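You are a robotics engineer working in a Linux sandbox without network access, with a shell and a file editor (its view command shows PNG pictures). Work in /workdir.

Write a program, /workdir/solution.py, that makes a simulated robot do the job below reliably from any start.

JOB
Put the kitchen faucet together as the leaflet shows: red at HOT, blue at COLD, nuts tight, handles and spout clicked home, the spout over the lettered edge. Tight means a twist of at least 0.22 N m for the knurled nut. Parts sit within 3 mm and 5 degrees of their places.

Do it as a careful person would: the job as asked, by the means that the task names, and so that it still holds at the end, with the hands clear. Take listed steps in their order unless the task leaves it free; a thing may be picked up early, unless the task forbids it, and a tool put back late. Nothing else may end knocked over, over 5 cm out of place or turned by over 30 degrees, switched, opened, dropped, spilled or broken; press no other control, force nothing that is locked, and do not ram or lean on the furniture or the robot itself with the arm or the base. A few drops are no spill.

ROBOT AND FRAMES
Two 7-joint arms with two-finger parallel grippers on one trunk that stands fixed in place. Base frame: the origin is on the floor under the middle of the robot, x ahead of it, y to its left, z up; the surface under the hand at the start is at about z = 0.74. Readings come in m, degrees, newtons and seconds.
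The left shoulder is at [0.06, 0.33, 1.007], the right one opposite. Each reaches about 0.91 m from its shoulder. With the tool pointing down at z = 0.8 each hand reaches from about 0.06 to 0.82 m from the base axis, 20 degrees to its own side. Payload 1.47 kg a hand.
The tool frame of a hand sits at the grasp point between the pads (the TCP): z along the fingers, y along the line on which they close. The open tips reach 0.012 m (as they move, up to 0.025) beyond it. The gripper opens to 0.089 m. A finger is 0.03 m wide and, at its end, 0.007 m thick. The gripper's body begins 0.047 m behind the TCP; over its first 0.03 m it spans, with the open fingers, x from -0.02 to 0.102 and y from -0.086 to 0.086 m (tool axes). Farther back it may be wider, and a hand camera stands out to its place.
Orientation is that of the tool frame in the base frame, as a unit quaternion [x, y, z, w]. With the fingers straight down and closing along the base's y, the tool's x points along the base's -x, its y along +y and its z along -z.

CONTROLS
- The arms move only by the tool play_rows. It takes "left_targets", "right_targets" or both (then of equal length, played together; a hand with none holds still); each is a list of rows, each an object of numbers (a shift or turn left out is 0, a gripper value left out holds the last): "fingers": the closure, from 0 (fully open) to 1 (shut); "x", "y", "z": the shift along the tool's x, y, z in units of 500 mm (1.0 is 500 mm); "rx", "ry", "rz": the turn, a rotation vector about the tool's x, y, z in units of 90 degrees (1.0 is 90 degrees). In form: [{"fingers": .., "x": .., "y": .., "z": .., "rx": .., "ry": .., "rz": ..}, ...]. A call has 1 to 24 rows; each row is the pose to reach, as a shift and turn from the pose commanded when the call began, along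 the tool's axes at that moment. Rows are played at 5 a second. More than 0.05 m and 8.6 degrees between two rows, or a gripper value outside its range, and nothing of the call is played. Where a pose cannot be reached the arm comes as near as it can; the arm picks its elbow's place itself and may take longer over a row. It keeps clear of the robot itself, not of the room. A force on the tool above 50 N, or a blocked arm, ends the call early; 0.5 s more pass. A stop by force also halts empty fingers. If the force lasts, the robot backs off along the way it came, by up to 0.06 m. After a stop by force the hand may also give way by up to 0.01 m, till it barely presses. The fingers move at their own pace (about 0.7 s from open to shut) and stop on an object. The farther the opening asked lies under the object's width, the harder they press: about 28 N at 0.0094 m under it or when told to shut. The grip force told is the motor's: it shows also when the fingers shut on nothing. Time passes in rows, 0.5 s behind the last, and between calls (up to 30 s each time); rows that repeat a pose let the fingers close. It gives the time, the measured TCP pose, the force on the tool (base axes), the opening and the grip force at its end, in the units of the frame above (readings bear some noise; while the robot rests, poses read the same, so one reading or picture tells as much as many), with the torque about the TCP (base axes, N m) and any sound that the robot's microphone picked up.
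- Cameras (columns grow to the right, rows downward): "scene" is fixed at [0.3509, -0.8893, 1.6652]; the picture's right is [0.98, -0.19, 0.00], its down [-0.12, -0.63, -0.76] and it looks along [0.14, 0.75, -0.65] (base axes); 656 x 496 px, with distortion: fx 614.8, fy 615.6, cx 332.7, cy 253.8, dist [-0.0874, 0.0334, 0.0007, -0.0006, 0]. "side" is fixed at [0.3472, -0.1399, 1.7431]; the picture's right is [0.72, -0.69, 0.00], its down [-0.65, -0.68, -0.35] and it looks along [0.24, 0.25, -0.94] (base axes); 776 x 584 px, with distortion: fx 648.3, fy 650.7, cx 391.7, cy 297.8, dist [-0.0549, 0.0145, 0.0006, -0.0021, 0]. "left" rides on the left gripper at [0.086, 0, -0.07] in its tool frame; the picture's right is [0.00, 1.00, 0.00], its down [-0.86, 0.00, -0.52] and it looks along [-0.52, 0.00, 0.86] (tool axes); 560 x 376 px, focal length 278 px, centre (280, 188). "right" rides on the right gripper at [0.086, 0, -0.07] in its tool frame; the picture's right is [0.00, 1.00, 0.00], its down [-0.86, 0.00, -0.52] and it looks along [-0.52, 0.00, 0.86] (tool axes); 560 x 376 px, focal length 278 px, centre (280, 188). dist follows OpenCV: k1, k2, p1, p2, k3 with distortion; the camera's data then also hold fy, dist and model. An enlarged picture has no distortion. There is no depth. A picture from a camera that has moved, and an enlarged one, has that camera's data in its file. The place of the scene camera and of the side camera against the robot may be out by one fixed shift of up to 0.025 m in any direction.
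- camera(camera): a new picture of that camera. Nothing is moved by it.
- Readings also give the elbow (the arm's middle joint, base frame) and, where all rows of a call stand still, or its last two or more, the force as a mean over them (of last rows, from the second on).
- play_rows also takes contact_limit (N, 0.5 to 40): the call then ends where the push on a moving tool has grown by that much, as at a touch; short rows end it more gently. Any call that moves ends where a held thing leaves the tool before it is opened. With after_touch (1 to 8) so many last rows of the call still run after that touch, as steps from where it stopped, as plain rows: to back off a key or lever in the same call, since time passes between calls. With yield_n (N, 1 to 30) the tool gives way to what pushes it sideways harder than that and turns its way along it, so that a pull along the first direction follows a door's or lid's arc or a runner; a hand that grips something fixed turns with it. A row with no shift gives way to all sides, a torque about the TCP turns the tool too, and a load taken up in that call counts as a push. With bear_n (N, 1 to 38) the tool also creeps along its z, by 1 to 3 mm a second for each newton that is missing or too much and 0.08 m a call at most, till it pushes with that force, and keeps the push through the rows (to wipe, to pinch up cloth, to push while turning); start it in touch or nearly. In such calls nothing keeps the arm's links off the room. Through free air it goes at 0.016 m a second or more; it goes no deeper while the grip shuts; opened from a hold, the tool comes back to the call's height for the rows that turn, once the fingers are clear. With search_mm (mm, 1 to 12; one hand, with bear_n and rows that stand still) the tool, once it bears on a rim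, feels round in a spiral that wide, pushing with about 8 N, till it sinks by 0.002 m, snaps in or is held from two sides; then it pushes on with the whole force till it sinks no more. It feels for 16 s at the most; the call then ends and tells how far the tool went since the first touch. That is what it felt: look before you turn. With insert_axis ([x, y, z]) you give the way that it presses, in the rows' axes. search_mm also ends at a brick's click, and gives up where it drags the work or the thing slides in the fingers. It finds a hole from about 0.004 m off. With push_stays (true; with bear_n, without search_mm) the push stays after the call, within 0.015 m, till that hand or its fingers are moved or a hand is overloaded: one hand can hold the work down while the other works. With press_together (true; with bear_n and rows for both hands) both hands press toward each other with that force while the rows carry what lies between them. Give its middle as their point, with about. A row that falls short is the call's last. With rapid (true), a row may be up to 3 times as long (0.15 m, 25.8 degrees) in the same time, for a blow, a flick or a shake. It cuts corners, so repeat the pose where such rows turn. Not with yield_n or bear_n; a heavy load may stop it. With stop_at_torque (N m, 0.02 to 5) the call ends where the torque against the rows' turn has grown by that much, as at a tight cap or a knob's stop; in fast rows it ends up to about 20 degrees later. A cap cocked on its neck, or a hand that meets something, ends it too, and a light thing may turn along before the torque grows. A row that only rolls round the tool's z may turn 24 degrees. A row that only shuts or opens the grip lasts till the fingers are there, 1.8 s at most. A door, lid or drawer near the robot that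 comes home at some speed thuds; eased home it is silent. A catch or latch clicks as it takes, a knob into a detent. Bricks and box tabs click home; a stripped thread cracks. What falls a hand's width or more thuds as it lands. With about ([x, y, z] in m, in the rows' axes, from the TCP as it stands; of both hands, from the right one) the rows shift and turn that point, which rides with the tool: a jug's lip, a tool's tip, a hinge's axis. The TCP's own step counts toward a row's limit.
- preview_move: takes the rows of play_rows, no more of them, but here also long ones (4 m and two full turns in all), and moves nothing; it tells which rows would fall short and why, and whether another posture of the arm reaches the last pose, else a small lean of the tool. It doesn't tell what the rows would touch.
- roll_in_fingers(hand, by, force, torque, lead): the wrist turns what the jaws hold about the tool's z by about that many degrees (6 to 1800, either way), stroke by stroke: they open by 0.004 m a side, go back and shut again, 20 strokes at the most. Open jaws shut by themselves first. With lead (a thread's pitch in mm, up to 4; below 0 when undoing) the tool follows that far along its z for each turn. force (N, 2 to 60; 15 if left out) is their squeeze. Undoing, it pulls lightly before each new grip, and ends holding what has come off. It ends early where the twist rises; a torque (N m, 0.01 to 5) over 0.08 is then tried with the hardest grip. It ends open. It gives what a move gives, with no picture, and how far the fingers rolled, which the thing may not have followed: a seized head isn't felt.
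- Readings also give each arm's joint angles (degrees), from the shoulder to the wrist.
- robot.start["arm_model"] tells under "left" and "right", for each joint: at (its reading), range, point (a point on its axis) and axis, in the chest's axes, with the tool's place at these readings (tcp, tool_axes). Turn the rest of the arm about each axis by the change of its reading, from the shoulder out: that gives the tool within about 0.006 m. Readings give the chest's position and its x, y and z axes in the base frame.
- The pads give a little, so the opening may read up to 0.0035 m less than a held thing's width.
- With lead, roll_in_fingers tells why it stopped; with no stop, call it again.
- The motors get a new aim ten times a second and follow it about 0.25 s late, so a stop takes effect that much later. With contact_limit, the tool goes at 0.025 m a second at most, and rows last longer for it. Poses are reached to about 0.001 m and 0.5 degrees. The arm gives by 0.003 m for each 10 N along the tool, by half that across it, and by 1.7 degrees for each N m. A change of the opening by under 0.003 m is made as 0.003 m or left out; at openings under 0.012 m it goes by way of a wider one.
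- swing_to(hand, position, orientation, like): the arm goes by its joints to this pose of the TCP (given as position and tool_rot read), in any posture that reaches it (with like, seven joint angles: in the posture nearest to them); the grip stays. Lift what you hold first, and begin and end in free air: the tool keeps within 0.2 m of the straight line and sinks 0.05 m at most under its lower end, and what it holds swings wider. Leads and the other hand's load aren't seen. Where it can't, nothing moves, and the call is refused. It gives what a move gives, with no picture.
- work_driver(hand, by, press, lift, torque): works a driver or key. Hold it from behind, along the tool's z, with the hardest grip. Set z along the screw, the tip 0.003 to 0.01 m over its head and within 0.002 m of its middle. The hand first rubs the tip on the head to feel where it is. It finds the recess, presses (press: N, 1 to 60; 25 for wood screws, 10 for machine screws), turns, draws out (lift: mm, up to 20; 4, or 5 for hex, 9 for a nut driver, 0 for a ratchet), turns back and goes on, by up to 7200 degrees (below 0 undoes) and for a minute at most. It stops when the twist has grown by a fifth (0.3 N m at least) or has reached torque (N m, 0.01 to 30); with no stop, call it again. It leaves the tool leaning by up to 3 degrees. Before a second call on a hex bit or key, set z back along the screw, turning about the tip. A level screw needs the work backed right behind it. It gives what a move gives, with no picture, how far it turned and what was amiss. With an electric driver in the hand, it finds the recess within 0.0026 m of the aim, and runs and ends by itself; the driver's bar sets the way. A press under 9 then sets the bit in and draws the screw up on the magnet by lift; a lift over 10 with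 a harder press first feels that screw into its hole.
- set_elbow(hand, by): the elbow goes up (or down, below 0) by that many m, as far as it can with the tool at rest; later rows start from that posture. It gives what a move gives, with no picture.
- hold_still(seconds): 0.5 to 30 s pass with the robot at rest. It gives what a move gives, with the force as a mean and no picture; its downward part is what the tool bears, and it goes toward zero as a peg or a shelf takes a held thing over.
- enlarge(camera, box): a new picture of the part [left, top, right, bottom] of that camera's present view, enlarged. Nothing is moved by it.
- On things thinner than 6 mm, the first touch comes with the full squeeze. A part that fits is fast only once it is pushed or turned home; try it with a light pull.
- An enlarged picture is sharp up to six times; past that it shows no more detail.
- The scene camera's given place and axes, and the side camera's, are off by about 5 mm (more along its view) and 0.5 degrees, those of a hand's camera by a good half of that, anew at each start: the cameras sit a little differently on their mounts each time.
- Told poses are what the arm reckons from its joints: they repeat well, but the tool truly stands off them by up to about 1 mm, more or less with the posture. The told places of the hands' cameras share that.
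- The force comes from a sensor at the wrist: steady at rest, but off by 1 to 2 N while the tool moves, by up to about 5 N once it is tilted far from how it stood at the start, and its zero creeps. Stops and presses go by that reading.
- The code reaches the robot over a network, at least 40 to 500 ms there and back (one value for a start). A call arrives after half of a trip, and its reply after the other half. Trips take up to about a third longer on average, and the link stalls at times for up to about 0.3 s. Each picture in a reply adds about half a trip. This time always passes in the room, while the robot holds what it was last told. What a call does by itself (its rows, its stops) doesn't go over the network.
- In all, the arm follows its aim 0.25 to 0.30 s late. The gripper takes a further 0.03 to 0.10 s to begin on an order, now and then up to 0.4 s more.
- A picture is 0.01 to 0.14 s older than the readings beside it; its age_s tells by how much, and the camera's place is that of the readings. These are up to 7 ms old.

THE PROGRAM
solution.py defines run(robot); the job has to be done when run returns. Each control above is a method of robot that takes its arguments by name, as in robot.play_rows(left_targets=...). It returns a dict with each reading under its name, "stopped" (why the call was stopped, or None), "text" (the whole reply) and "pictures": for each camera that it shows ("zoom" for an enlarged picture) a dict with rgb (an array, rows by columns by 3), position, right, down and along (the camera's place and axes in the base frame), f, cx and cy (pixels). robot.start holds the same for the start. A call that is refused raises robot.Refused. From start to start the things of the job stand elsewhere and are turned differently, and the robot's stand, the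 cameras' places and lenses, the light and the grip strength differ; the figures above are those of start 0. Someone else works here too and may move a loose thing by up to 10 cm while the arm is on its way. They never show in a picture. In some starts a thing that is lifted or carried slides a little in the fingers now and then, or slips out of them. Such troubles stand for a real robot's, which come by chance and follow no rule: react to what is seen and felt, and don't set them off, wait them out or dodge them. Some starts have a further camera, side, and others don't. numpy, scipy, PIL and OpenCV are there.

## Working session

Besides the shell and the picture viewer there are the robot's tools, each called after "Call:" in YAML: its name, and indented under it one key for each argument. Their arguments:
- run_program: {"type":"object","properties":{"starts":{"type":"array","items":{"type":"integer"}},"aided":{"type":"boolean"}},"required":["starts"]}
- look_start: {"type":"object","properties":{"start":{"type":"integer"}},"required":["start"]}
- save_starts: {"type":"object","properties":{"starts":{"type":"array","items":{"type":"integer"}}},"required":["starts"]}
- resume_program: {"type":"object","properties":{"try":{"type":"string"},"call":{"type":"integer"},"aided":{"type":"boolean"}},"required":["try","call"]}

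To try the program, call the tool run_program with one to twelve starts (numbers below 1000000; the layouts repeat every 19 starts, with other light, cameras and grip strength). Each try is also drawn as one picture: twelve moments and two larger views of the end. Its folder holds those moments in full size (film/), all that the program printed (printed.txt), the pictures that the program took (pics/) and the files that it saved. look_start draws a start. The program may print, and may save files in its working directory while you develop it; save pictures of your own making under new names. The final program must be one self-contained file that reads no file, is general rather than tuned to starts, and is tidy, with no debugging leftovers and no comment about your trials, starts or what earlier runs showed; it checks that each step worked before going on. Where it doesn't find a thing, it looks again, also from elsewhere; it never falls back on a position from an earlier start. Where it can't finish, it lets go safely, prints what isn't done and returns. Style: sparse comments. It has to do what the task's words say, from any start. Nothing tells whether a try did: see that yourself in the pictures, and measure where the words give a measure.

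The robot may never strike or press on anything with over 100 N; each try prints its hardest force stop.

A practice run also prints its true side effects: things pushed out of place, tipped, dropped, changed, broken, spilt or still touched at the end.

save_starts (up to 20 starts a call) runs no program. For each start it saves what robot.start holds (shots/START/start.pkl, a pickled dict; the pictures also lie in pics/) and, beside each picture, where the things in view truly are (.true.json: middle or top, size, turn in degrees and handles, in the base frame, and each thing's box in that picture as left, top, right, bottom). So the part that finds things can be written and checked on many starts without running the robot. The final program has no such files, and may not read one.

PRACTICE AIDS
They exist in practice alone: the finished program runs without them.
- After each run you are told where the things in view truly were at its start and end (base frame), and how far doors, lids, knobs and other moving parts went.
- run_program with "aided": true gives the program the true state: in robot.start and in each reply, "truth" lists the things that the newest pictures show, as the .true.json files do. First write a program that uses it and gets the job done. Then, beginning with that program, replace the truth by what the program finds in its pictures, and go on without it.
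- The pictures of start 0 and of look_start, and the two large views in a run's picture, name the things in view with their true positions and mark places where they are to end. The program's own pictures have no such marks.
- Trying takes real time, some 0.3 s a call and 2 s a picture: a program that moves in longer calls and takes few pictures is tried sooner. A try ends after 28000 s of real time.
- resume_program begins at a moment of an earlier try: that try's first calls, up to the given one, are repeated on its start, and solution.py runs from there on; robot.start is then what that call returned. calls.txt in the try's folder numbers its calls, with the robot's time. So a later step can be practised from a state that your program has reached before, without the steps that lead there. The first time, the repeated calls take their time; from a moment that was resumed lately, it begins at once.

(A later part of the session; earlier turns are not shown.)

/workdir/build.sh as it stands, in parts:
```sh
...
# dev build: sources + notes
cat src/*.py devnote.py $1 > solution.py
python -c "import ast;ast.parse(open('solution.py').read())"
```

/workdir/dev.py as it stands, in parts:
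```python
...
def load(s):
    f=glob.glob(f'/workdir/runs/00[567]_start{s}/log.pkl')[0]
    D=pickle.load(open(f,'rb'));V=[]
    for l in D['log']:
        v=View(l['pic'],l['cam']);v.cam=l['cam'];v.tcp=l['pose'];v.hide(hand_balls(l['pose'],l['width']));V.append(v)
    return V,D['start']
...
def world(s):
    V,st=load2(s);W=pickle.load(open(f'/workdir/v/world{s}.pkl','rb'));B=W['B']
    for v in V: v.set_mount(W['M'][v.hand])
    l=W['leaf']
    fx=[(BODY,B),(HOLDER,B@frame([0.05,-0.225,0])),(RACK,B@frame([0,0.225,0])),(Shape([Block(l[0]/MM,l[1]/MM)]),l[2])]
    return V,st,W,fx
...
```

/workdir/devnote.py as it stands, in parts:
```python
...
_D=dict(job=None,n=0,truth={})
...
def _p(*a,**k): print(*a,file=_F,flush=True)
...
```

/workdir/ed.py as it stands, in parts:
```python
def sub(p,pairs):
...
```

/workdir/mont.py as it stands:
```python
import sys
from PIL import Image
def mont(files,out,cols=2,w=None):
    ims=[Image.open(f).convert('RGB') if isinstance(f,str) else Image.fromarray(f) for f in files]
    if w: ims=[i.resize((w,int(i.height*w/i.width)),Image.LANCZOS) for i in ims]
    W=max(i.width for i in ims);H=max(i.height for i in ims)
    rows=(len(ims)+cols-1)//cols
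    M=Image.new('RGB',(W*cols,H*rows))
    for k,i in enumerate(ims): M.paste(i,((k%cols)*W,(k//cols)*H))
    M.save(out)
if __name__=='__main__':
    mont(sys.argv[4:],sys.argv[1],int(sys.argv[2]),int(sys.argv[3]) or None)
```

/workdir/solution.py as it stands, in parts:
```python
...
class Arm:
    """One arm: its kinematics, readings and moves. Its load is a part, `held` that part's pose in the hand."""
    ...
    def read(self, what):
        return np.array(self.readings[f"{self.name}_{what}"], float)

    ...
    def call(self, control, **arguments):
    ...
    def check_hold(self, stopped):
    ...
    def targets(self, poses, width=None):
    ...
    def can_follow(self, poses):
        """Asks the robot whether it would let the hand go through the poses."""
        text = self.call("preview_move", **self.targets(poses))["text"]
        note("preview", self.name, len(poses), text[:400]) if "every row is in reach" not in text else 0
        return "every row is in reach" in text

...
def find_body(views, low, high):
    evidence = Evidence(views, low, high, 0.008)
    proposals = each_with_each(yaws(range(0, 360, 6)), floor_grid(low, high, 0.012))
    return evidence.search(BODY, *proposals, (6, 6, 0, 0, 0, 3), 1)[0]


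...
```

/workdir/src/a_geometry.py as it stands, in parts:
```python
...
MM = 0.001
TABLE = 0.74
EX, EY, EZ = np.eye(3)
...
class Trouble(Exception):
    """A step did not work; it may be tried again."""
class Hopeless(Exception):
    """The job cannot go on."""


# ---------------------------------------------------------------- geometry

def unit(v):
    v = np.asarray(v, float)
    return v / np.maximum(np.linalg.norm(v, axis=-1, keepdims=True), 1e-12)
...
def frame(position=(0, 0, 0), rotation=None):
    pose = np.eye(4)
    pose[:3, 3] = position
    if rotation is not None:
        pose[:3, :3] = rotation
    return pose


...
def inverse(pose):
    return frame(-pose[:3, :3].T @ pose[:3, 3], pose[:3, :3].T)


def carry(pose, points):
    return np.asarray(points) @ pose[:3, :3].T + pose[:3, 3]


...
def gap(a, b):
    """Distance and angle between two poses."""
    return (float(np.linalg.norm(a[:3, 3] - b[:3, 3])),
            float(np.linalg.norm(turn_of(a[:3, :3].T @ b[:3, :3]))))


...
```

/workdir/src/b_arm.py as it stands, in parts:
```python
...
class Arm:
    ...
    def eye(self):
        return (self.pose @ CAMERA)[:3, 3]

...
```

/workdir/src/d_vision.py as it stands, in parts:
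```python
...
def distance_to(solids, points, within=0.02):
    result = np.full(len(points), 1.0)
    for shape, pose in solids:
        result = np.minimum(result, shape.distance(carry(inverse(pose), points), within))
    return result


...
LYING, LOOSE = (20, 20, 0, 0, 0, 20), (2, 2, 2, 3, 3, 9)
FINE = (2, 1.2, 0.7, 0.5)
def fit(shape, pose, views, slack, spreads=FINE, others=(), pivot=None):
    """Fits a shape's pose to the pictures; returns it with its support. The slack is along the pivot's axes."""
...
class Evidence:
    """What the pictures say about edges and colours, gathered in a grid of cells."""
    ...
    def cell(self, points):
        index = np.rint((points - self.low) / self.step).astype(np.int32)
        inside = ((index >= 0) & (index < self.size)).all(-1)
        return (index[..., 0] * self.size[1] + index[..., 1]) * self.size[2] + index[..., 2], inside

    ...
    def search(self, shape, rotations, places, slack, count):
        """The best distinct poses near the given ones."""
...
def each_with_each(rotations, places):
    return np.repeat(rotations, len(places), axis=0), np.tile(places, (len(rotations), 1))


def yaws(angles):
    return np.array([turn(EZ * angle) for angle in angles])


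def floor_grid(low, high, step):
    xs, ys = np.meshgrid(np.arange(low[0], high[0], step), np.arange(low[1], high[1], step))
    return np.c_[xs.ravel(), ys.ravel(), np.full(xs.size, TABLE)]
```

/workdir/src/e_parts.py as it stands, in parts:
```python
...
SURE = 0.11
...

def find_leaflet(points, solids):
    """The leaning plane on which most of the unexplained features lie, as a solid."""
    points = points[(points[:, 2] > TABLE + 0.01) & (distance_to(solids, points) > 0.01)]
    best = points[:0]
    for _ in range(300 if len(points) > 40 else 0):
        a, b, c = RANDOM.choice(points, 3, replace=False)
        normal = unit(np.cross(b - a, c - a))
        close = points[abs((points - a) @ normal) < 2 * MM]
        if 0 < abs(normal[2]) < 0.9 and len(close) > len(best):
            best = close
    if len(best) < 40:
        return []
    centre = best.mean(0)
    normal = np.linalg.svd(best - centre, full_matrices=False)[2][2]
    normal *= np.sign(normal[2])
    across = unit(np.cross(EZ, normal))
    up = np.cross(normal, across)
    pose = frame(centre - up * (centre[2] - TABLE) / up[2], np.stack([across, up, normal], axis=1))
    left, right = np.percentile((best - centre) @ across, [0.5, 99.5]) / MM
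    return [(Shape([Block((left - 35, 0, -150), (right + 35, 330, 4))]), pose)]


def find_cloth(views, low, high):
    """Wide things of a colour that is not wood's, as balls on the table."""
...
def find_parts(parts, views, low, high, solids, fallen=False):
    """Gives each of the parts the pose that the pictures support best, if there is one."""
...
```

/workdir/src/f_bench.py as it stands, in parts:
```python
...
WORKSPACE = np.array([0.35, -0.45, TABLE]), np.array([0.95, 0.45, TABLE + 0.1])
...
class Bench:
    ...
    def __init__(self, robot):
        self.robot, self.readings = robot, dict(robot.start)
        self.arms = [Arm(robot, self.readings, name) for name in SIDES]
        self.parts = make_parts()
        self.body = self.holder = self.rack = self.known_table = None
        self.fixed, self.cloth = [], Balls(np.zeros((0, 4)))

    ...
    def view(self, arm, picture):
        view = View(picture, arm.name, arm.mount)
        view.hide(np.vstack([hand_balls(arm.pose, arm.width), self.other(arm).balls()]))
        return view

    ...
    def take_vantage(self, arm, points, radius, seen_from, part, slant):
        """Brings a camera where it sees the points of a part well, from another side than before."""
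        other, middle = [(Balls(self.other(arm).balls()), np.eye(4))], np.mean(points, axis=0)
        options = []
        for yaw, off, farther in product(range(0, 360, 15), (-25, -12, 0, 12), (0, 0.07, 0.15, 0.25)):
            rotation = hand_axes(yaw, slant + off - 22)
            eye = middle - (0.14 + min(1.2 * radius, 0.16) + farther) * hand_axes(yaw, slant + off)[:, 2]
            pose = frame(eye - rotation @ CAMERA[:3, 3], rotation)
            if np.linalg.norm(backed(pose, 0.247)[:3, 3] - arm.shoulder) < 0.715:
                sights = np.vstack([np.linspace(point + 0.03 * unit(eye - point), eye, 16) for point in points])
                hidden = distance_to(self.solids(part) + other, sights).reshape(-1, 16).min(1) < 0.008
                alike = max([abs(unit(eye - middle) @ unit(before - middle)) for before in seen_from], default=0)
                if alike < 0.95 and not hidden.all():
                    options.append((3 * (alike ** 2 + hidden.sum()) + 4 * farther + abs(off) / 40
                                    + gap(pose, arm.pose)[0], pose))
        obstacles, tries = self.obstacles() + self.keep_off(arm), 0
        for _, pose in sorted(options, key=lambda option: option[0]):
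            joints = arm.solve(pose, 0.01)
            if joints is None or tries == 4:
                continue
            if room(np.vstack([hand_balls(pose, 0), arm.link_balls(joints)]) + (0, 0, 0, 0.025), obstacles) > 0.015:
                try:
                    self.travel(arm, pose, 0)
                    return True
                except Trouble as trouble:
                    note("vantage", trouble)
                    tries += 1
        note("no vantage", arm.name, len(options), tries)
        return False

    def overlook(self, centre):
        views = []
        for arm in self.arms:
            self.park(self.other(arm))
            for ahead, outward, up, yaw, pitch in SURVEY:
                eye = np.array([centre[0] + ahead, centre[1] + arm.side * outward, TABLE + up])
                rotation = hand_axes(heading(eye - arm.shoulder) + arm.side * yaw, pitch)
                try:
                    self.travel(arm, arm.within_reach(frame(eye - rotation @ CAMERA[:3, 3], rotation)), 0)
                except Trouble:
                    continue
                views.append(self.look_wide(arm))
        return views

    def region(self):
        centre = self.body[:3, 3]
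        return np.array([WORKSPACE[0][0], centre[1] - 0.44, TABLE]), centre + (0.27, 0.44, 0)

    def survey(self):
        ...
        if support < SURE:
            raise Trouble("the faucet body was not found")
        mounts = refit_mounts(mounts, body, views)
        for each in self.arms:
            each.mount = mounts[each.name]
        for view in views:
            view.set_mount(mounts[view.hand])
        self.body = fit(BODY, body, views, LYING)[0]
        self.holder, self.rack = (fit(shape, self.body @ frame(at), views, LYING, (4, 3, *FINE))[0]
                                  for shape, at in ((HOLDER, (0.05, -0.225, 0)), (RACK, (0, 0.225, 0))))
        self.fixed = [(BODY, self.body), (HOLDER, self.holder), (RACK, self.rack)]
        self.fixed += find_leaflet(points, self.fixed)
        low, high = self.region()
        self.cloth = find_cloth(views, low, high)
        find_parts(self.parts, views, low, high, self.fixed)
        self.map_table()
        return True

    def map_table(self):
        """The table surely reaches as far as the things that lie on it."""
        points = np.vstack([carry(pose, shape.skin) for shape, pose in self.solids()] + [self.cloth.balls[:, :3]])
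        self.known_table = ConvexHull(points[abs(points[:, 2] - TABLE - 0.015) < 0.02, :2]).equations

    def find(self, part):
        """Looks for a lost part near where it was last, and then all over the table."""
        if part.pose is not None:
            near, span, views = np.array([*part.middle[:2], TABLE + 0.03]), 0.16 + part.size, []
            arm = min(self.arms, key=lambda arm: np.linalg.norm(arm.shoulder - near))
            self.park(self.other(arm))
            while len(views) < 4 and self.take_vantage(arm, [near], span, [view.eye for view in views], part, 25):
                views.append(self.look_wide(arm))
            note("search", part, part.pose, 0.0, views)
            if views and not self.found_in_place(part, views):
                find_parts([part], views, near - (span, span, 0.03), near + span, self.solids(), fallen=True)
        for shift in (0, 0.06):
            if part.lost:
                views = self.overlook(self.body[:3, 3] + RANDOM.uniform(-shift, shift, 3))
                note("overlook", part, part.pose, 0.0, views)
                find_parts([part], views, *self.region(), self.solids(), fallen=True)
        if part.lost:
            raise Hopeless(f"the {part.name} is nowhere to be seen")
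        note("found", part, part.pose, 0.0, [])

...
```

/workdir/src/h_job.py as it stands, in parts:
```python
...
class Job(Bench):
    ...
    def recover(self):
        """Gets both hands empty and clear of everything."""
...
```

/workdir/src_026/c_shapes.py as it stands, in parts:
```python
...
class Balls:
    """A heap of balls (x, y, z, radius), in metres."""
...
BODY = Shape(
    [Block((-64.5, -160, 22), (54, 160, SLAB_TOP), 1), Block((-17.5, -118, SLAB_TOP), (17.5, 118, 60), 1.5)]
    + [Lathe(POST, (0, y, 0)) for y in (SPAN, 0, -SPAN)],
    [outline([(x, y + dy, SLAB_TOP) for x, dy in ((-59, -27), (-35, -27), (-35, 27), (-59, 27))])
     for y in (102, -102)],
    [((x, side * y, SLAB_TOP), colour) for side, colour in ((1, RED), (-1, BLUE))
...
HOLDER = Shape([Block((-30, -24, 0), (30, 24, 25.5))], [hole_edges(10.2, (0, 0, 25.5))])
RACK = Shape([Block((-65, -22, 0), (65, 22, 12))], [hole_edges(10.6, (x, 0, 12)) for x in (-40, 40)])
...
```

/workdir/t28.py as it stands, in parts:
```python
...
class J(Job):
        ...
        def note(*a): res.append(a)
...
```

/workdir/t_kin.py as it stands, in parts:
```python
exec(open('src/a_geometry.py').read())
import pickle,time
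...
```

View /workdir/v/m.png

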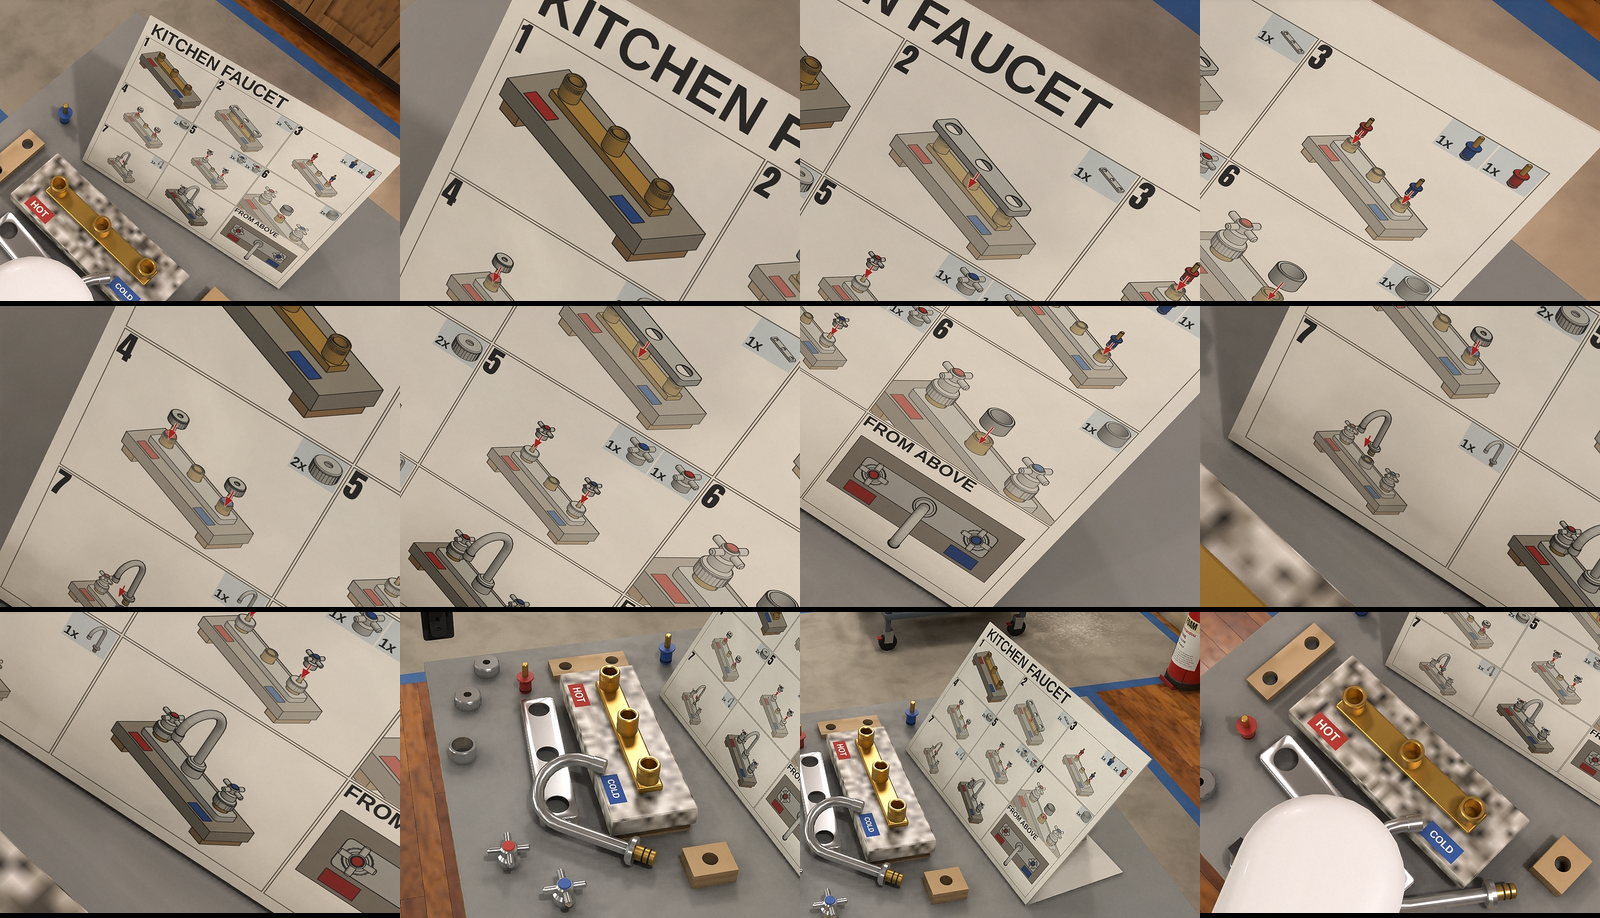

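```bash
cd /workdir; cat ed.py; cat dev.py; cat t25.py; cat par.sh; cat t14.py
```

```text
def sub(p,pairs):
    s=open(p).read()
    for a,b in pairs:
        if isinstance(a,tuple):
            i=s.index(a[0]);j=s.index(a[1],i) if a[1] else len(s);s=s[:i]+b+s[j:]
        else:
            assert s.count(a)==1,(p,a,s.count(a));s=s.replace(a,b)
    open(p,'w').write(s)
import os
os.environ["OMP_NUM_THREADS"]=os.environ["OPENBLAS_NUM_THREADS"]="1"
import glob,pickle,time,json,sys
for f in sorted(glob.glob('/workdir/src/*.py')): exec(compile(open(f).read(),f,'exec'))
from mont import mont
np.set_printoptions(precision=4,suppress=True,linewidth=160)
def overlay(view,solids,around=None,size=0.05,out=460,others=()):
    if around is None: im=view.rgb.copy(); k=1;o=np.zeros(2)
    else:
        uv,d=view.project(np.array(around)); h=size*view.f/d; k=out/2/h; o=uv-h
        im=cv2.warpAffine(view.rgb,np.array([[k,0,-k*o[0]],[0,k,-k*o[1]]]),(out,out),flags=cv2.INTER_CUBIC)
    for sh,pose in solids:
        e=place_edges(pose,sh.edges);P=view.contour(e);s=in_sight(view,P,list(solids)+list(others))
        for u in (view.project(P[s])[0]-o)*k: cv2.circle(im,tuple(np.round(u*16).astype(int)),16,(0,255,0),-1,cv2.LINE_AA,4)
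    return im
def fingers0(pose,w):
    return [carry(pose,Block((-18,s*(w/2/MM-2),-45),(18,s*(w/2/MM+22),tip_reach(w)/MM+2)).corners) for s in(1,-1)]
def old_views():
    L=pickle.load(open('/workdir/runs/004_start0/log.pkl','rb'));cal=pickle.load(open('/workdir/cal0.pkl','rb'))
    V={}
    for i,l in enumerate(L):
        if l['cam'] in cal:
            x=cal[l['cam']];v=View(l['pic'],l['cam'],frame(x[:3]*MM,turn(x[3:])));v.tag=l['tag'];v.cam=l['cam'];v.hide(hand_balls(frame(*l['pose']),OPEN));V[i]=v
    return V
def load(s):
    f=glob.glob(f'/workdir/runs/00[567]_start{s}/log.pkl')[0]
    D=pickle.load(open(f,'rb'));V=[]
    for l in D['log']:
        v=View(l['pic'],l['cam']);v.cam=l['cam'];v.tcp=l['pose'];v.hide(hand_balls(l['pose'],l['width']));V.append(v)
    return V,D['start']
import copy
def fit_dims(make,dims,groups,spreads=(1.5,1,0.7,0.5,0.4),fixed=(),free=LOOSE,perview=False,rounds=1):
    """groups: list of (pose, views). returns dims, poses"""
    dims={k:v+1e-3*np.sin(i+1) for i,(k,v) in enumerate(dims.items())}
    keys=[k for k in dims if k not in fixed]
    poses=[g[0] for g in groups]
    for sp in list(spreads)+[spreads[-1]]*rounds:
        sh=make(**dims); E0=sh.edges
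        dE=[]
        for k in keys:
            e=make(**{**dims,k:dims[k]+1e-5}).edges; dE.append((e-E0)/1e-5)
        dE=np.array(dE); W=[]
        for i,(p0,vs) in enumerate(groups):
            poses[i],s=fit(sh,poses[i],vs,free,(sp,))
            for v in vs:
                pv=fit(sh,poses[i],[v],(9,9,9,0,0,0),(max(sp,0.8),sp))[0] if perview else poses[i]
                if gap(pv,poses[i])[0]>0.003: pv=poses[i]
                w=copy.copy(v); w.pose=inverse(pv)@v.pose; w.eye=w.pose[:3,3]; W.append(w)
        def build(x,_):
            T=frame(x[len(keys):]*MM)
            return place_edges(T,E0+np.tensordot(x[:len(keys)],dE,1))
        x,s=fit_edges(build,[3]*(len(keys)+3),W,lambda x,_:[(sh,np.eye(4))],(sp,))
        for k,d in zip(keys,x): dims[k]+=d
        poses=[p@frame(x[len(keys):]*MM) for p in poses]
    print({k:round(float(v),2) for k,v in dims.items()},round(s,3))
    return make(**dims),poses
cv2.setNumThreads(1)
def loadc(s):
    C={**pickle.load(open('/workdir/cal2_0.pkl','rb')),**pickle.load(open('/workdir/cal2_10.pkl','rb'))}
    V,st=load(s)
    for v in V: v.set_mount(C[s,v.cam])
    st['pts']=C[s,'pts']
    return V,st,C[s]
def load2(s):
    fs=glob.glob(f'/workdir/runs/023_start{s}/log.pkl')
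    if not fs: return load(s)
    D=pickle.load(open(fs[0],'rb'));V=[]
    for l in D['log']:
        v=View(l['pic'],l['cam']);v.cam=l['cam'];v.tcp=l['pose'];v.hide(hand_balls(l['pose'],0));V.append(v)
    return V,D['start']
def world(s):
    V,st=load2(s);W=pickle.load(open(f'/workdir/v/world{s}.pkl','rb'));B=W['B']
    for v in V: v.set_mount(W['M'][v.hand])
    l=W['leaf']
    fx=[(BODY,B),(HOLDER,B@frame([0.05,-0.225,0])),(RACK,B@frame([0,0.225,0])),(Shape([Block(l[0]/MM,l[1]/MM)]),l[2])]
    return V,st,W,fx
class FakeRobot: pass
def bench_of(s):
    st=pickle.load(open(f'/workdir/shots/{s}/start.pkl','rb'));W=pickle.load(open(f'/workdir/v/world{s}.pkl','rb'));B=W['B'];l=W['leaf']
    r=FakeRobot();r.start=st;b=Bench(r);b.body=B;b.holder=B@frame([0.05,-0.225,0]);b.rack=B@frame([0,0.225,0])
    b.fixed=[(BODY,B),(HOLDER,b.holder),(RACK,b.rack),(Shape([Block(l[0]/MM,l[1]/MM)]),l[2])];b.cloth=Balls(W['cloth'])
    for p,q in zip(b.parts,W['poses']): p.pose=q;p.lost=False
    b.map_table()
    return b
def note(*a): pass
def noted(run,n):
    D=pickle.load(open(glob.glob(f'/workdir/runs/{run}/n{n:03d}.pkl')[0],'rb'));V=[]
    for w in D['views']:
        v=View.__new__(View);w.pop('clear',None);v.__dict__.update(w);v.free=v.free if v.free.dtype==np.uint16 else (v.free.astype(np.float32)*1000).astype(np.uint16);V.append(v)
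    D['views']=V;P=make_parts();D['part']=[p for p in P if p.name==D['name']][0]
    D['others']=[(BODY,D['body']),(HOLDER,D['holder'])]+[(p.shape,q) for p,q in zip(P,D['poses']) if q is not None and p.name!=D['name']]
    return D
def shown(D,pose=None):
    out=[]
    for v in D['views']:
        im=overlay(v,[(D['part'].shape,D['pose'] if pose is None else pose)],others=D['others'])
        im[v.clear==0]=im[v.clear==0]*0.7+np.array([60,0,0]);out.append(im)
    return out
from dev import *
KEY={'hot handle':'red cap','cold handle':'blue cap','hot nut':'nut','cold nut':'nut','spout':'faucet spout'}
def err(D,pose):
    p=D['part'];c=carry(pose,p.shape.middle);t=[t for t in D['truth'] if KEY.get(p.name,p.name) in t['name']]
    if not t: return 'none'
    t=min(t,key=lambda t:np.linalg.norm(c-t['centre']));e=(t['centre']-c)/MM
    y=(t.get('yaw',0)+90-heading(pose[:,0])+45)%90-45 if p.turns is not ROUND else 0
    return '%4.1f %4.1f %4.1f y%4.1f t%4.1f'%(*e,y,angle_between(pose[:3,2],EZ)-t.get('tilt',0))
def each(tag,runs):
    for run in runs:
        for f in sorted(glob.glob(f'runs/{run}/n*.pkl')):
            n=int(f[-7:-4]);D=noted(run,n)
            if D['tag'].startswith(tag): yield run,n,D
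if __name__=='__main__':
  runs=[r[5:] for r in sorted(glob.glob('runs/02[45]_start*'))][int(sys.argv[1])::2]
  for run,n,D in each('hold',runs):
    p=D['part'];V=D['views'];O=D['others'];pr=D['prior']
    hand=min((h for h,w in D['hands']),key=lambda h:np.linalg.norm(h[:3,3]-carry(pr,p.shape.middle)))
    plain=fit(p.shape,pr,V,(9,9,9,0,0,0),(3,*FINE),O)
    H=(0.8,0.4,0.8,2,3,2)
    a=fit(p.shape,plain[0],V,H,FINE[1:],O,hand);b=fit(p.shape,pr,V,H,(4,3,*FINE),O,hand);c=fit(p.shape,pr,V,H,FINE,O,hand)
    print(run[2:],n,p.name[:9].ljust(9),*['| %.2f %s'%(s,err(D,q)) for q,s in (plain,a,b,c)],flush=True)
#!/bin/bash
(python $1 0 1 2 3 4 5 6 7 8 9 > o1.txt 2>&1 &  python $1 10 11 12 13 14 15 16 17 18 > o2.txt 2>&1; wait); cat o1.txt o2.txt
from dev import *
for s in map(int,sys.argv[1:]):
    V,st=load2(s);t0=time.time()
    M,pts=calibrate(V)
    for v in V: v.set_mount(M[v.hand])
    lo,hi=np.array([0.35,-0.45,TABLE]),np.array([0.95,0.45,TABLE+0.1])
    B,su=fit(BODY,find_body(V,lo,hi),V,LYING,(5,4,3,2,1.2))
    M=refit_mounts(M,B,V)
    for v in V: v.set_mount(M[v.hand])
    B,su=fit(BODY,B,V,LYING);t1=time.time()
    fx=[(BODY,B),(HOLDER,B@frame([0.05,-0.225,0])),(RACK,B@frame([0,0.225,0]))]
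    fx+=find_leaflet(pts,fx)
    lo,hi=np.array([0.35,B[1,3]-0.42,TABLE]),np.array([B[0,3]+0.25,B[1,3]+0.42,TABLE])
    cloth=find_cloth(V,lo-0.1,hi+0.1)
    P=make_parts();find_parts(P,V,lo,hi,fx)
    txt=f'{s} {len(V)} {su:.2f} {len(fx)} {len(cloth.balls)} y{cloth.balls[:,1].max()-B[1,3]:.3f} |'
    for p in P:
        if p.lost: txt+=' MISS '+p.name;continue
        key={'hot handle':'red cap','cold handle':'blue cap','hot nut':'nut','cold nut':'nut','spout':'faucet spout'}.get(p.name,p.name)
        e=min([np.linalg.norm(p.middle-t['centre']) for t in st['truth'] if key in t['name']]+[9])/MM
        txt+=' %.1f'%e
    print(txt.replace('0.','.'),'t %.0f %.0f'%(t1-t0,time.time()-t1),flush=True)
    if 0: pickle.dump(dict(B=B,M=M,leaf=(fx[3][0].low,fx[3][0].high,fx[3][1]),cloth=cloth.balls,poses=[p.pose for p in P]),open(f'v/world{s}.pkl','wb'))
```

```bash
cd /workdir; cat > t32.py <<'EOF'
from dev import *
for s in map(int,sys.argv[1:]):
    V,st,W,fx=world(s);B=W['B'];t0=time.time()
    low,high=B[:3,3]-(0.2,0.36,0),B[:3,3]+(0.2,0.36,0.04)
    E=Evidence(V,low,high,0.004,[(BODY,B)])
    txt=str(s)
    for shape,at in ((HOLDER,(0.05,-0.225,0)),(RACK,(0,0.225,0))):
        p,su=fit(shape,B@frame(at),V,LYING,(4,3,*FINE))
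        props=E.search(shape,*each_with_each(yaws(range(0,180,10)),floor_grid(low,high,0.006)),(3,3,0,0,0,4),5)
        F=[fit(shape,q,V,LYING,(4,3,*FINE),[(BODY,B)]) for q in props]
        txt+=' | %.2f d%.1f:'%(su,gap(p,B@frame(at))[0]/MM)+' '.join('%.2f/%d'%(u,gap(q,p)[0]/MM) for q,u in F)
    print(txt,'%.0f'%(time.time()-t0),flush=True)
EOF
./par.sh t32.py
```

```text
0 | 0.62 d0.5:0.05/376 0.05/458 0.03/280 0.03/294 0.70/0 | 0.65 d0.6:0.02/177 0.75/0 0.03/178 0.01/219 0.05/295 5
1 | 0.59 d0.4:0.03/338 0.01/193 0.11/457 0.07/254 0.08/223 | 0.59 d0.3:0.03/358 0.04/242 0.66/0 0.04/332 0.05/281 5
2 | 0.59 d0.1:0.68/0 0.03/412 0.03/457 0.68/0 0.07/328 | 0.58 d0.2:0.64/0 0.06/153 0.05/153 0.04/248 0.03/244 6
3 | 0.56 d0.9:0.06/405 0.05/222 0.04/452 0.07/265 0.08/277 | 0.59 d0.5:0.02/162 0.63/0 0.02/256 0.04/180 0.03/233 6
4 | 0.60 d0.2:0.04/378 0.04/457 0.06/261 0.04/301 0.05/348 | 0.61 d0.0:0.69/0 0.01/177 0.03/254 0.05/269 0.03/208 5
5 | 0.58 d0.2:0.06/220 0.04/360 0.06/240 0.05/247 0.05/278 | 0.63 d0.4:0.05/321 0.05/321 0.04/202 0.71/0 0.02/204 5
6 | 0.58 d0.1:0.05/221 0.02/394 0.08/460 0.06/263 0.04/318 | 0.63 d0.1:0.05/284 0.06/186 0.72/0 0.02/259 0.04/207 5
7 | 0.65 d0.4:0.01/367 0.05/227 0.05/223 0.05/284 0.02/261 | 0.62 d0.2:0.02/316 0.04/202 0.63/0 0.03/320 0.01/202 6
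8 | 0.58 d0.3:0.05/240 0.05/412 0.65/0 0.02/459 0.03/314 | 0.55 d0.3:0.07/260 0.07/260 0.64/0 0.06/153 0.05/153 5
9 | 0.68 d0.3:0.08/362 0.05/209 0.03/455 0.70/0 0.04/277 | 0.61 d0.1:0.03/313 0.63/0 0.07/200 0.05/226 0.01/273 6
10 | 0.53 d0.5:0.03/404 0.06/257 0.06/265 0.59/0 0.04/456 | 0.54 d0.3:0.04/177 0.60/0 0.03/248 0.04/177 0.04/177 5
11 | 0.59 d0.5:0.04/393 0.01/233 0.07/457 0.07/275 0.04/313 | 0.57 d0.5:0.60/0 0.01/301 0.01/192 0.04/294 0.04/270 5
12 | 0.55 d0.3:0.04/333 0.03/181 0.05/259 0.05/247 0.05/265 | 0.64 d0.2:0.09/223 0.08/339 0.67/0 0.05/251 0.06/311 6
13 | 0.67 d0.3:0.06/203 0.03/341 0.09/455 0.04/264 0.05/275 | 0.59 d0.6:0.02/346 0.60/0 0.00/345 0.02/228 0.06/227 6
14 | 0.62 d0.3:0.06/392 0.06/219 0.08/455 0.02/309 0.07/253 | 0.60 d0.2:0.01/276 0.02/174 0.66/0 0.01/174 0.03/276 6
15 | 0.63 d0.2:0.02/344 0.03/198 0.06/263 0.05/192 0.02/205 | 0.58 d0.3:0.09/209 0.08/224 0.67/0 0.07/322 0.06/349 5
16 | 0.62 d0.4:0.03/360 0.05/250 0.00/212 0.07/457 0.02/271 | 0.64 d0.4:-0.00/231 0.00/231 0.70/0 0.04/297 0.06/340 5
17 | 0.59 d0.7:0.63/0 0.03/343 0.06/185 0.05/218 0.02/264 | 0.55 d0.2:0.04/330 0.04/327 0.65/0 0.08/219 0.08/219 5
18 | 0.58 d0.7:0.04/348 0.07/224 0.64/0 0.04/255 0.04/455 | 0.58 d0.2:0.05/207 0.02/208 0.67/0 0.02/284 0.04/284 5
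```

```bash
cd /workdir; cat > t32.py <<'EOF'
from dev import *
for s in map(int,sys.argv[1:]):
    V,st,W,fx=world(s);B=W['B'];t0=time.time()
    low,high=B[:3,3]-(0.25,0.4,0),B[:3,3]+(0.25,0.4,0.03)
    E=Evidence(V,low,high,0.003)
    txt=str(s)
    floor=floor_grid(low,high,0.005);floor=floor[distance_to([(BODY,B)],floor+0.03*EZ)>0.015]
    for shape,at in ((HOLDER,(0.05,-0.225,0)),(RACK,(0,0.225,0))):
        p=B@frame(at)
        props=E.search(shape,*each_with_each(yaws(range(0,180,10)),floor),(2,2,0,0,0,4),12)
        F=[fit(shape,q,V,LYING,(4,3,*FINE),[(BODY,B)]) for q in props]
        k=int(np.argmax([u for q,u in F]))
        txt+=' | #%d %.2f d%.1f'%(k,F[k][1],gap(F[k][0],p)[0]/MM)
    print(txt,'%.0f'%(time.time()-t0),flush=True)
EOF
./par.sh t32.py
```

```text
0 | #0 0.70 d0.5 | #0 0.75 d0.6 9
1 | #0 0.65 d0.4 | #0 0.66 d0.3 9
2 | #0 0.68 d0.1 | #0 0.64 d0.2 9
3 | #0 0.57 d0.9 | #10 0.63 d0.5 11
4 | #0 0.68 d0.2 | #0 0.69 d0.1 9
5 | #0 0.64 d0.2 | #0 0.71 d0.4 9
6 | #0 0.67 d0.1 | #0 0.72 d0.1 9
7 | #0 0.65 d0.4 | #0 0.63 d0.2 10
8 | #0 0.65 d0.3 | #0 0.64 d0.3 9
9 | #0 0.70 d0.3 | #0 0.63 d0.1 10
10 | #0 0.59 d0.5 | #0 0.60 d0.3 9
11 | #0 0.68 d0.5 | #7 0.60 d0.5 9
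12 | #1 0.57 d0.3 | #0 0.67 d0.2 10
13 | #0 0.68 d0.3 | #0 0.60 d0.6 10
14 | #0 0.64 d0.3 | #11 0.66 d0.2 10
15 | #0 0.69 d0.2 | #0 0.67 d0.3 9
16 | #0 0.68 d0.4 | #0 0.70 d0.4 9
17 | #7 0.63 d0.7 | #0 0.64 d0.2 9
18 | #6 0.64 d0.7 | #0 0.67 d0.2 9
```

```bash
cd /workdir; cat > t32.py <<'EOF'
from dev import *
for s in map(int,sys.argv[1:]):
    V,st,W,fx=world(s);B=W['B'];t0=time.time()
    low,high=B[:3,3]-(0.3,0.44,0),B[:3,3]+(0.27,0.44,0.03)
    E=Evidence(V,low,high,0.003)
    txt=str(s)
    known=[fx[0],fx[3],(Balls(W['cloth']),np.eye(4))]
    floor=floor_grid(low,high,0.004);floor=floor[distance_to(known,floor+0.03*EZ)>0.015]
    for shape,at in ((HOLDER,(0.05,-0.225,0)),(RACK,(0,0.225,0))):
        p=B@frame(at)
        fl=floor[E.busy[E.cell(floor+shape.high[2]*EZ)[0]]>0.0]
        props=E.search(shape,*each_with_each(yaws(range(0,180,10)),fl),(2,2,0,0,0,4),30)
        for k,q in enumerate(props):
            q,u=fit(shape,q,V,LYING,(4,3,*FINE),[(BODY,B)])
            if u>0.3: break
        txt+=' | #%d %.2f d%.1f'%(k,u,gap(q,p)[0]/MM)
        top=carry(p,[(0.02,0.015,shape.high[2]),(-0.02,-0.015,shape.high[2])])
        txt+=str(E.colours[E.cell(top)[0]].mean(0).round(2))
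    print(txt,'%.0f'%(time.time()-t0),flush=True)
EOF
./par.sh t32.py
```

```text
0 | #0 0.70 d0.5[0.   0.   0.04 0.  ] | #0 0.75 d0.6[0.   0.   0.04 0.01] 12
1 | #0 0.65 d0.4[0.   0.   0.04 0.  ] | #0 0.66 d0.3[0.   0.   0.05 0.  ] 12
2 | #0 0.68 d0.1[0.   0.   0.01 0.  ] | #0 0.64 d0.2[0.   0.   0.05 0.  ] 11
3 | #0 0.57 d0.9[0. 0. 0. 0.] | #0 0.63 d0.5[0. 0. 0. 0.] 14
4 | #0 0.68 d0.2[0.   0.   0.05 0.  ] | #0 0.69 d0.1[0.   0.   0.06 0.  ] 13
5 | #0 0.64 d0.2[0.   0.   0.02 0.  ] | #0 0.71 d0.4[0.   0.   0.04 0.  ] 12
6 | #0 0.66 d0.1[0.   0.   0.04 0.01] | #0 0.72 d0.1[0.   0.   0.05 0.01] 12
7 | #0 0.65 d0.4[0. 0. 0. 0.] | #0 0.63 d0.2[0. 0. 0. 0.] 14
8 | #0 0.65 d0.3[0.   0.   0.03 0.02] | #0 0.64 d0.3[0.   0.   0.06 0.  ] 12
9 | #0 0.70 d0.3[0. 0. 0. 0.] | #0 0.63 d0.1[0. 0. 0. 0.] 12
10 | #0 0.59 d0.5[0.   0.   0.03 0.  ] | #0 0.60 d0.3[0.   0.   0.05 0.01] 12
11 | #0 0.68 d0.5[0.   0.   0.07 0.  ] | #0 0.60 d0.5[0.   0.   0.04 0.  ] 12
12 | #2 0.57 d0.3[0. 0. 0. 0.] | #0 0.68 d0.2[0. 0. 0. 0.] 13
13 | #0 0.68 d0.3[0. 0. 0. 0.] | #0 0.60 d0.6[0. 0. 0. 0.] 13
14 | #0 0.64 d0.3[0. 0. 0. 0.] | #0 0.66 d0.2[0.   0.   0.02 0.  ] 13
15 | #0 0.69 d0.2[0.   0.   0.01 0.  ] | #0 0.67 d0.3[0.   0.   0.06 0.02] 13
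16 | #0 0.68 d0.4[0.   0.   0.05 0.  ] | #0 0.70 d0.4[0.   0.   0.04 0.  ] 13
17 | #0 0.63 d0.7[0.   0.   0.01 0.  ] | #0 0.65 d0.2[0.   0.   0.04 0.  ] 12
18 | #0 0.64 d0.7[0.   0.   0.01 0.  ] | #0 0.67 d0.2[0.   0.   0.05 0.  ] 13
```

```bash
cd /workdir; rm -rf src_030; cp -r src src_030; python - <<'EOF'
from ed import sub
sub('src/e_parts.py',[('''def find_leaflet(points, solids):''','''def find_fixtures(shapes, views, low, high, known):
    """Plain things that stand on the table, as solids; those that are not seen are left out."""
    evidence, floor = Evidence(views, low, (*high[:2], TABLE + 0.03), 0.003), floor_grid(low, high, 0.004)
    proposals = each_with_each(yaws(range(0, 180, 10)), floor[distance_to(known, floor + 0.03 * EZ) > 0.015])
    found = {}
    for shape in shapes:
        for pose in evidence.search(shape, *proposals, (2, 2, 0, 0, 0, 4), 30):
            pose, support = fit(shape, pose, views, LYING, (4, 3, *FINE), known)
            if support > 2.5 * SURE:
                found[shape] = pose
                break
    return found


def find_leaflet(points, solids):''')])
sub('src/e_parts.py',[('"""Plain things that stand on the table, as solids; those that are not seen are left out."""','"""The poses of those of the shapes that are seen to stand on the table."""')])
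sub('src/f_bench.py',[
('self.body = self.holder = self.rack = self.known_table = None','self.body = self.holder = self.known_table = None'),
(('        self.holder, self.rack = (fit(','        find_parts(self.parts, views, low, high, self.fixed)'),'''        low, high = self.region()
        self.cloth = find_cloth(views, low, high)
        self.fixed = [(BODY, self.body), *find_leaflet(points, [(BODY, self.body)])]
        fixtures = find_fixtures((HOLDER, RACK), views, low, high, [*self.fixed, (self.cloth, np.eye(4))])
        note("fixtures", *[(inverse(self.body) @ pose)[:3, 3] / MM for pose in fixtures.values()])
        if HOLDER not in fixtures:
            raise Trouble("the spout's holder was not found")
        self.holder = fixtures[HOLDER]
        self.fixed += fixtures.items()
'''),
])
EOF
sed -n '/def survey/,/def map_table/p' src/f_bench.py; grep -n "self.holder\|bench.holder" src/*.py
```

```text
    def survey(self):
        """Finds the body, calibrates the hand cameras on the way, and then finds everything else."""
        centre = find_body([self.view(arm, self.readings["pictures"][arm.name]) for arm in self.arms],
                           *WORKSPACE)[:3, 3]
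        for arm in self.arms:
            if gap(arm.pose, self.parked(arm))[0] > 0.02:
                arm.swing(self.parked(arm))
        for _ in range(3):
            views = self.overlook(np.clip(centre, (0.55, -0.25, 0), (0.75, 0.25, 1)))
            mounts, points = calibrate(views)
            for view in views:
                view.set_mount(mounts[view.hand])
            body, support = fit(BODY, find_body(views, *WORKSPACE), views, LYING, (5, 4, 3, *FINE))
            if support > SURE and np.linalg.norm(body[:3, 3] - centre) < 0.08:
                break
            centre = body[:3, 3] if support > SURE else RANDOM.uniform(*WORKSPACE)
        if support < SURE:
            raise Trouble("the faucet body was not found")
        mounts = refit_mounts(mounts, body, views)
        for each in self.arms:
            each.mount = mounts[each.name]
        for view in views:
            view.set_mount(mounts[view.hand])
        self.body = fit(BODY, body, views, LYING)[0]
        low, high = self.region()
        self.cloth = find_cloth(views, low, high)
        self.fixed = [(BODY, self.body), *find_leaflet(points, [(BODY, self.body)])]
        fixtures = find_fixtures((HOLDER, RACK), views, low, high, [*self.fixed, (self.cloth, np.eye(4))])
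        note("fixtures", *[(inverse(self.body) @ pose)[:3, 3] / MM for pose in fixtures.values()])
        if HOLDER not in fixtures:
            raise Trouble("the spout's holder was not found")
        self.holder = fixtures[HOLDER]
        self.fixed += fixtures.items()
        find_parts(self.parts, views, low, high, self.fixed)
        self.map_table()
        return True

    def map_table(self):
src/f_bench.py:27:        self.body = self.holder = self.known_table = None
src/f_bench.py:231:        self.holder = fixtures[HOLDER]
src/f_bench.py:268:                     for at in (seat, self.holder) if gap(at, part.pose)[0] < 0.06]
src/g_plan.py:117:    goals = turned(frame(bench.holder[:3, 3], bench.body[:3, :3]), sorted(range(0, 181, 15), key=lambda angle: abs(angle - 35)))
src/h_job.py:37:        return part is self.spout and part.pose[2, 2] > 0.99 and gap(part.pose, self.holder)[0] < 0.006
src/h_job.py:42:        return frame(self.holder[:3, 3], turn(EZ * yaw)) @ plug @ spun(-EY * sag) @ inverse(plug)
src/h_job.py:367:            if not (lying and self.advance(part, holder_goals(self), (HOLDER, self.holder))
src/h_job.py:384:        return self.stowed(spout) or not self.advance(spout, holder_goals(self), (HOLDER, self.holder), 0.02)
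```

```bash
cd /workdir; python - <<'EOF'
from ed import sub
sub('src/f_bench.py',[
('''        centre = find_body([self.view(arm, self.readings["pictures"][arm.name]) for arm in self.arms],
                           *WORKSPACE)[:3, 3]
''','''        first = [self.view(arm, self.robot.start["pictures"][arm.name]) for arm in self.arms]
        centre = find_body(first, *WORKSPACE)[:3, 3]
'''),
('        for shift in (0, 0.06):\n','        for shift in (0, 0.06, 0.1):\n'),
])
sub('src/a_geometry.py',[
('''    """The job cannot go on."""

''','''    """The job cannot go on."""


# Pictures that show too little can leave a computation with nothing to work on.
MISHAPS = (Trouble, ValueError, IndexError, cv2.error)

''')])
sub('src/h_job.py',[
('''            except Trouble as trouble:
                print(trouble)
                note("TROUBLE", trouble)
                self.recover()
''','''            except MISHAPS as trouble:
                print(trouble)
                note("TROUBLE", trouble)
                self.recover()
'''),
])
EOF
cat >> devnote.py <<'EOF'
_note=note
def note(*a):
    if a and isinstance(a[0],str) and a[0]=='TROUBLE' and not isinstance(a[1],Trouble):
        import traceback;_p(traceback.format_exc())
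    _note(*a)
EOF
cat > x_drop.py <<'EOF'
# dev hook: lets some parts fall on their way
import zlib as _z
_X=dict(rng=None,todo=None)
_fol=Arm.follow
def _f(self,poses,width=None,**o):
    J=_D['job']
    if _X['rng'] is None:
        _X['rng']=np.random.default_rng(_z.crc32(J.robot.start['pictures']['scene']['rgb'].tobytes()))
        _X['todo']=list(_X['rng'].choice([p.name for p in J.parts[1:]],4,replace=False));_p('DROPS',_X['todo'])
    if self.load and self.load.name in _X['todo'] and not o and len(poses)>5:
        _X['todo'].remove(self.load.name)
        k=int(_X['rng'].integers(1,min(len(poses),12)))
        _fol(self,poses[:k],width)
        w=self.width
        self.robot.play_rows(**self.targets([self.aim],w+0.02))
        self.robot.hold_still(seconds=0.5)
        r=self.robot.play_rows(**self.targets([self.aim],0))
        _p('DROPPED',self.load.name,'from',self.load.middle/MM)
        self.readings.update(r)
        self.check_hold('left the tool')
    return _fol(self,poses,width,**o)
Arm.follow=_f
EOF
cat > final.py <<'EOF'
import glob,re,ast
text=''.join(open(f).read() for f in sorted(glob.glob('src/*.py')))
lines=[l for l in text.split('\n') if not re.match(r'\s*note\(',l)]
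text='\n'.join(lines).rstrip('\n')+'\n'
text=text.replace('''                except Trouble as trouble:
                    tries += 1''','''                except Trouble:
                    tries += 1''')
text=text.replace('''        text = self.call("preview_move", **self.targets(poses))["text"]
        return "every row is in reach" in text''','''        return "every row is in reach" in self.call("preview_move", **self.targets(poses))["text"]''')
assert 'note(' not in text
ast.parse(text)
open('solution.py','w').write(text)
print(len(text.split('\n')),'lines; longest',max(map(len,text.split('\n'))))
EOF
python final.py; python -m pyflakes solution.py 2>&1 | head; cp solution.py final_031.py
```

```text
2089 lines; longest 128
python3.13: No module named pyflakes
```

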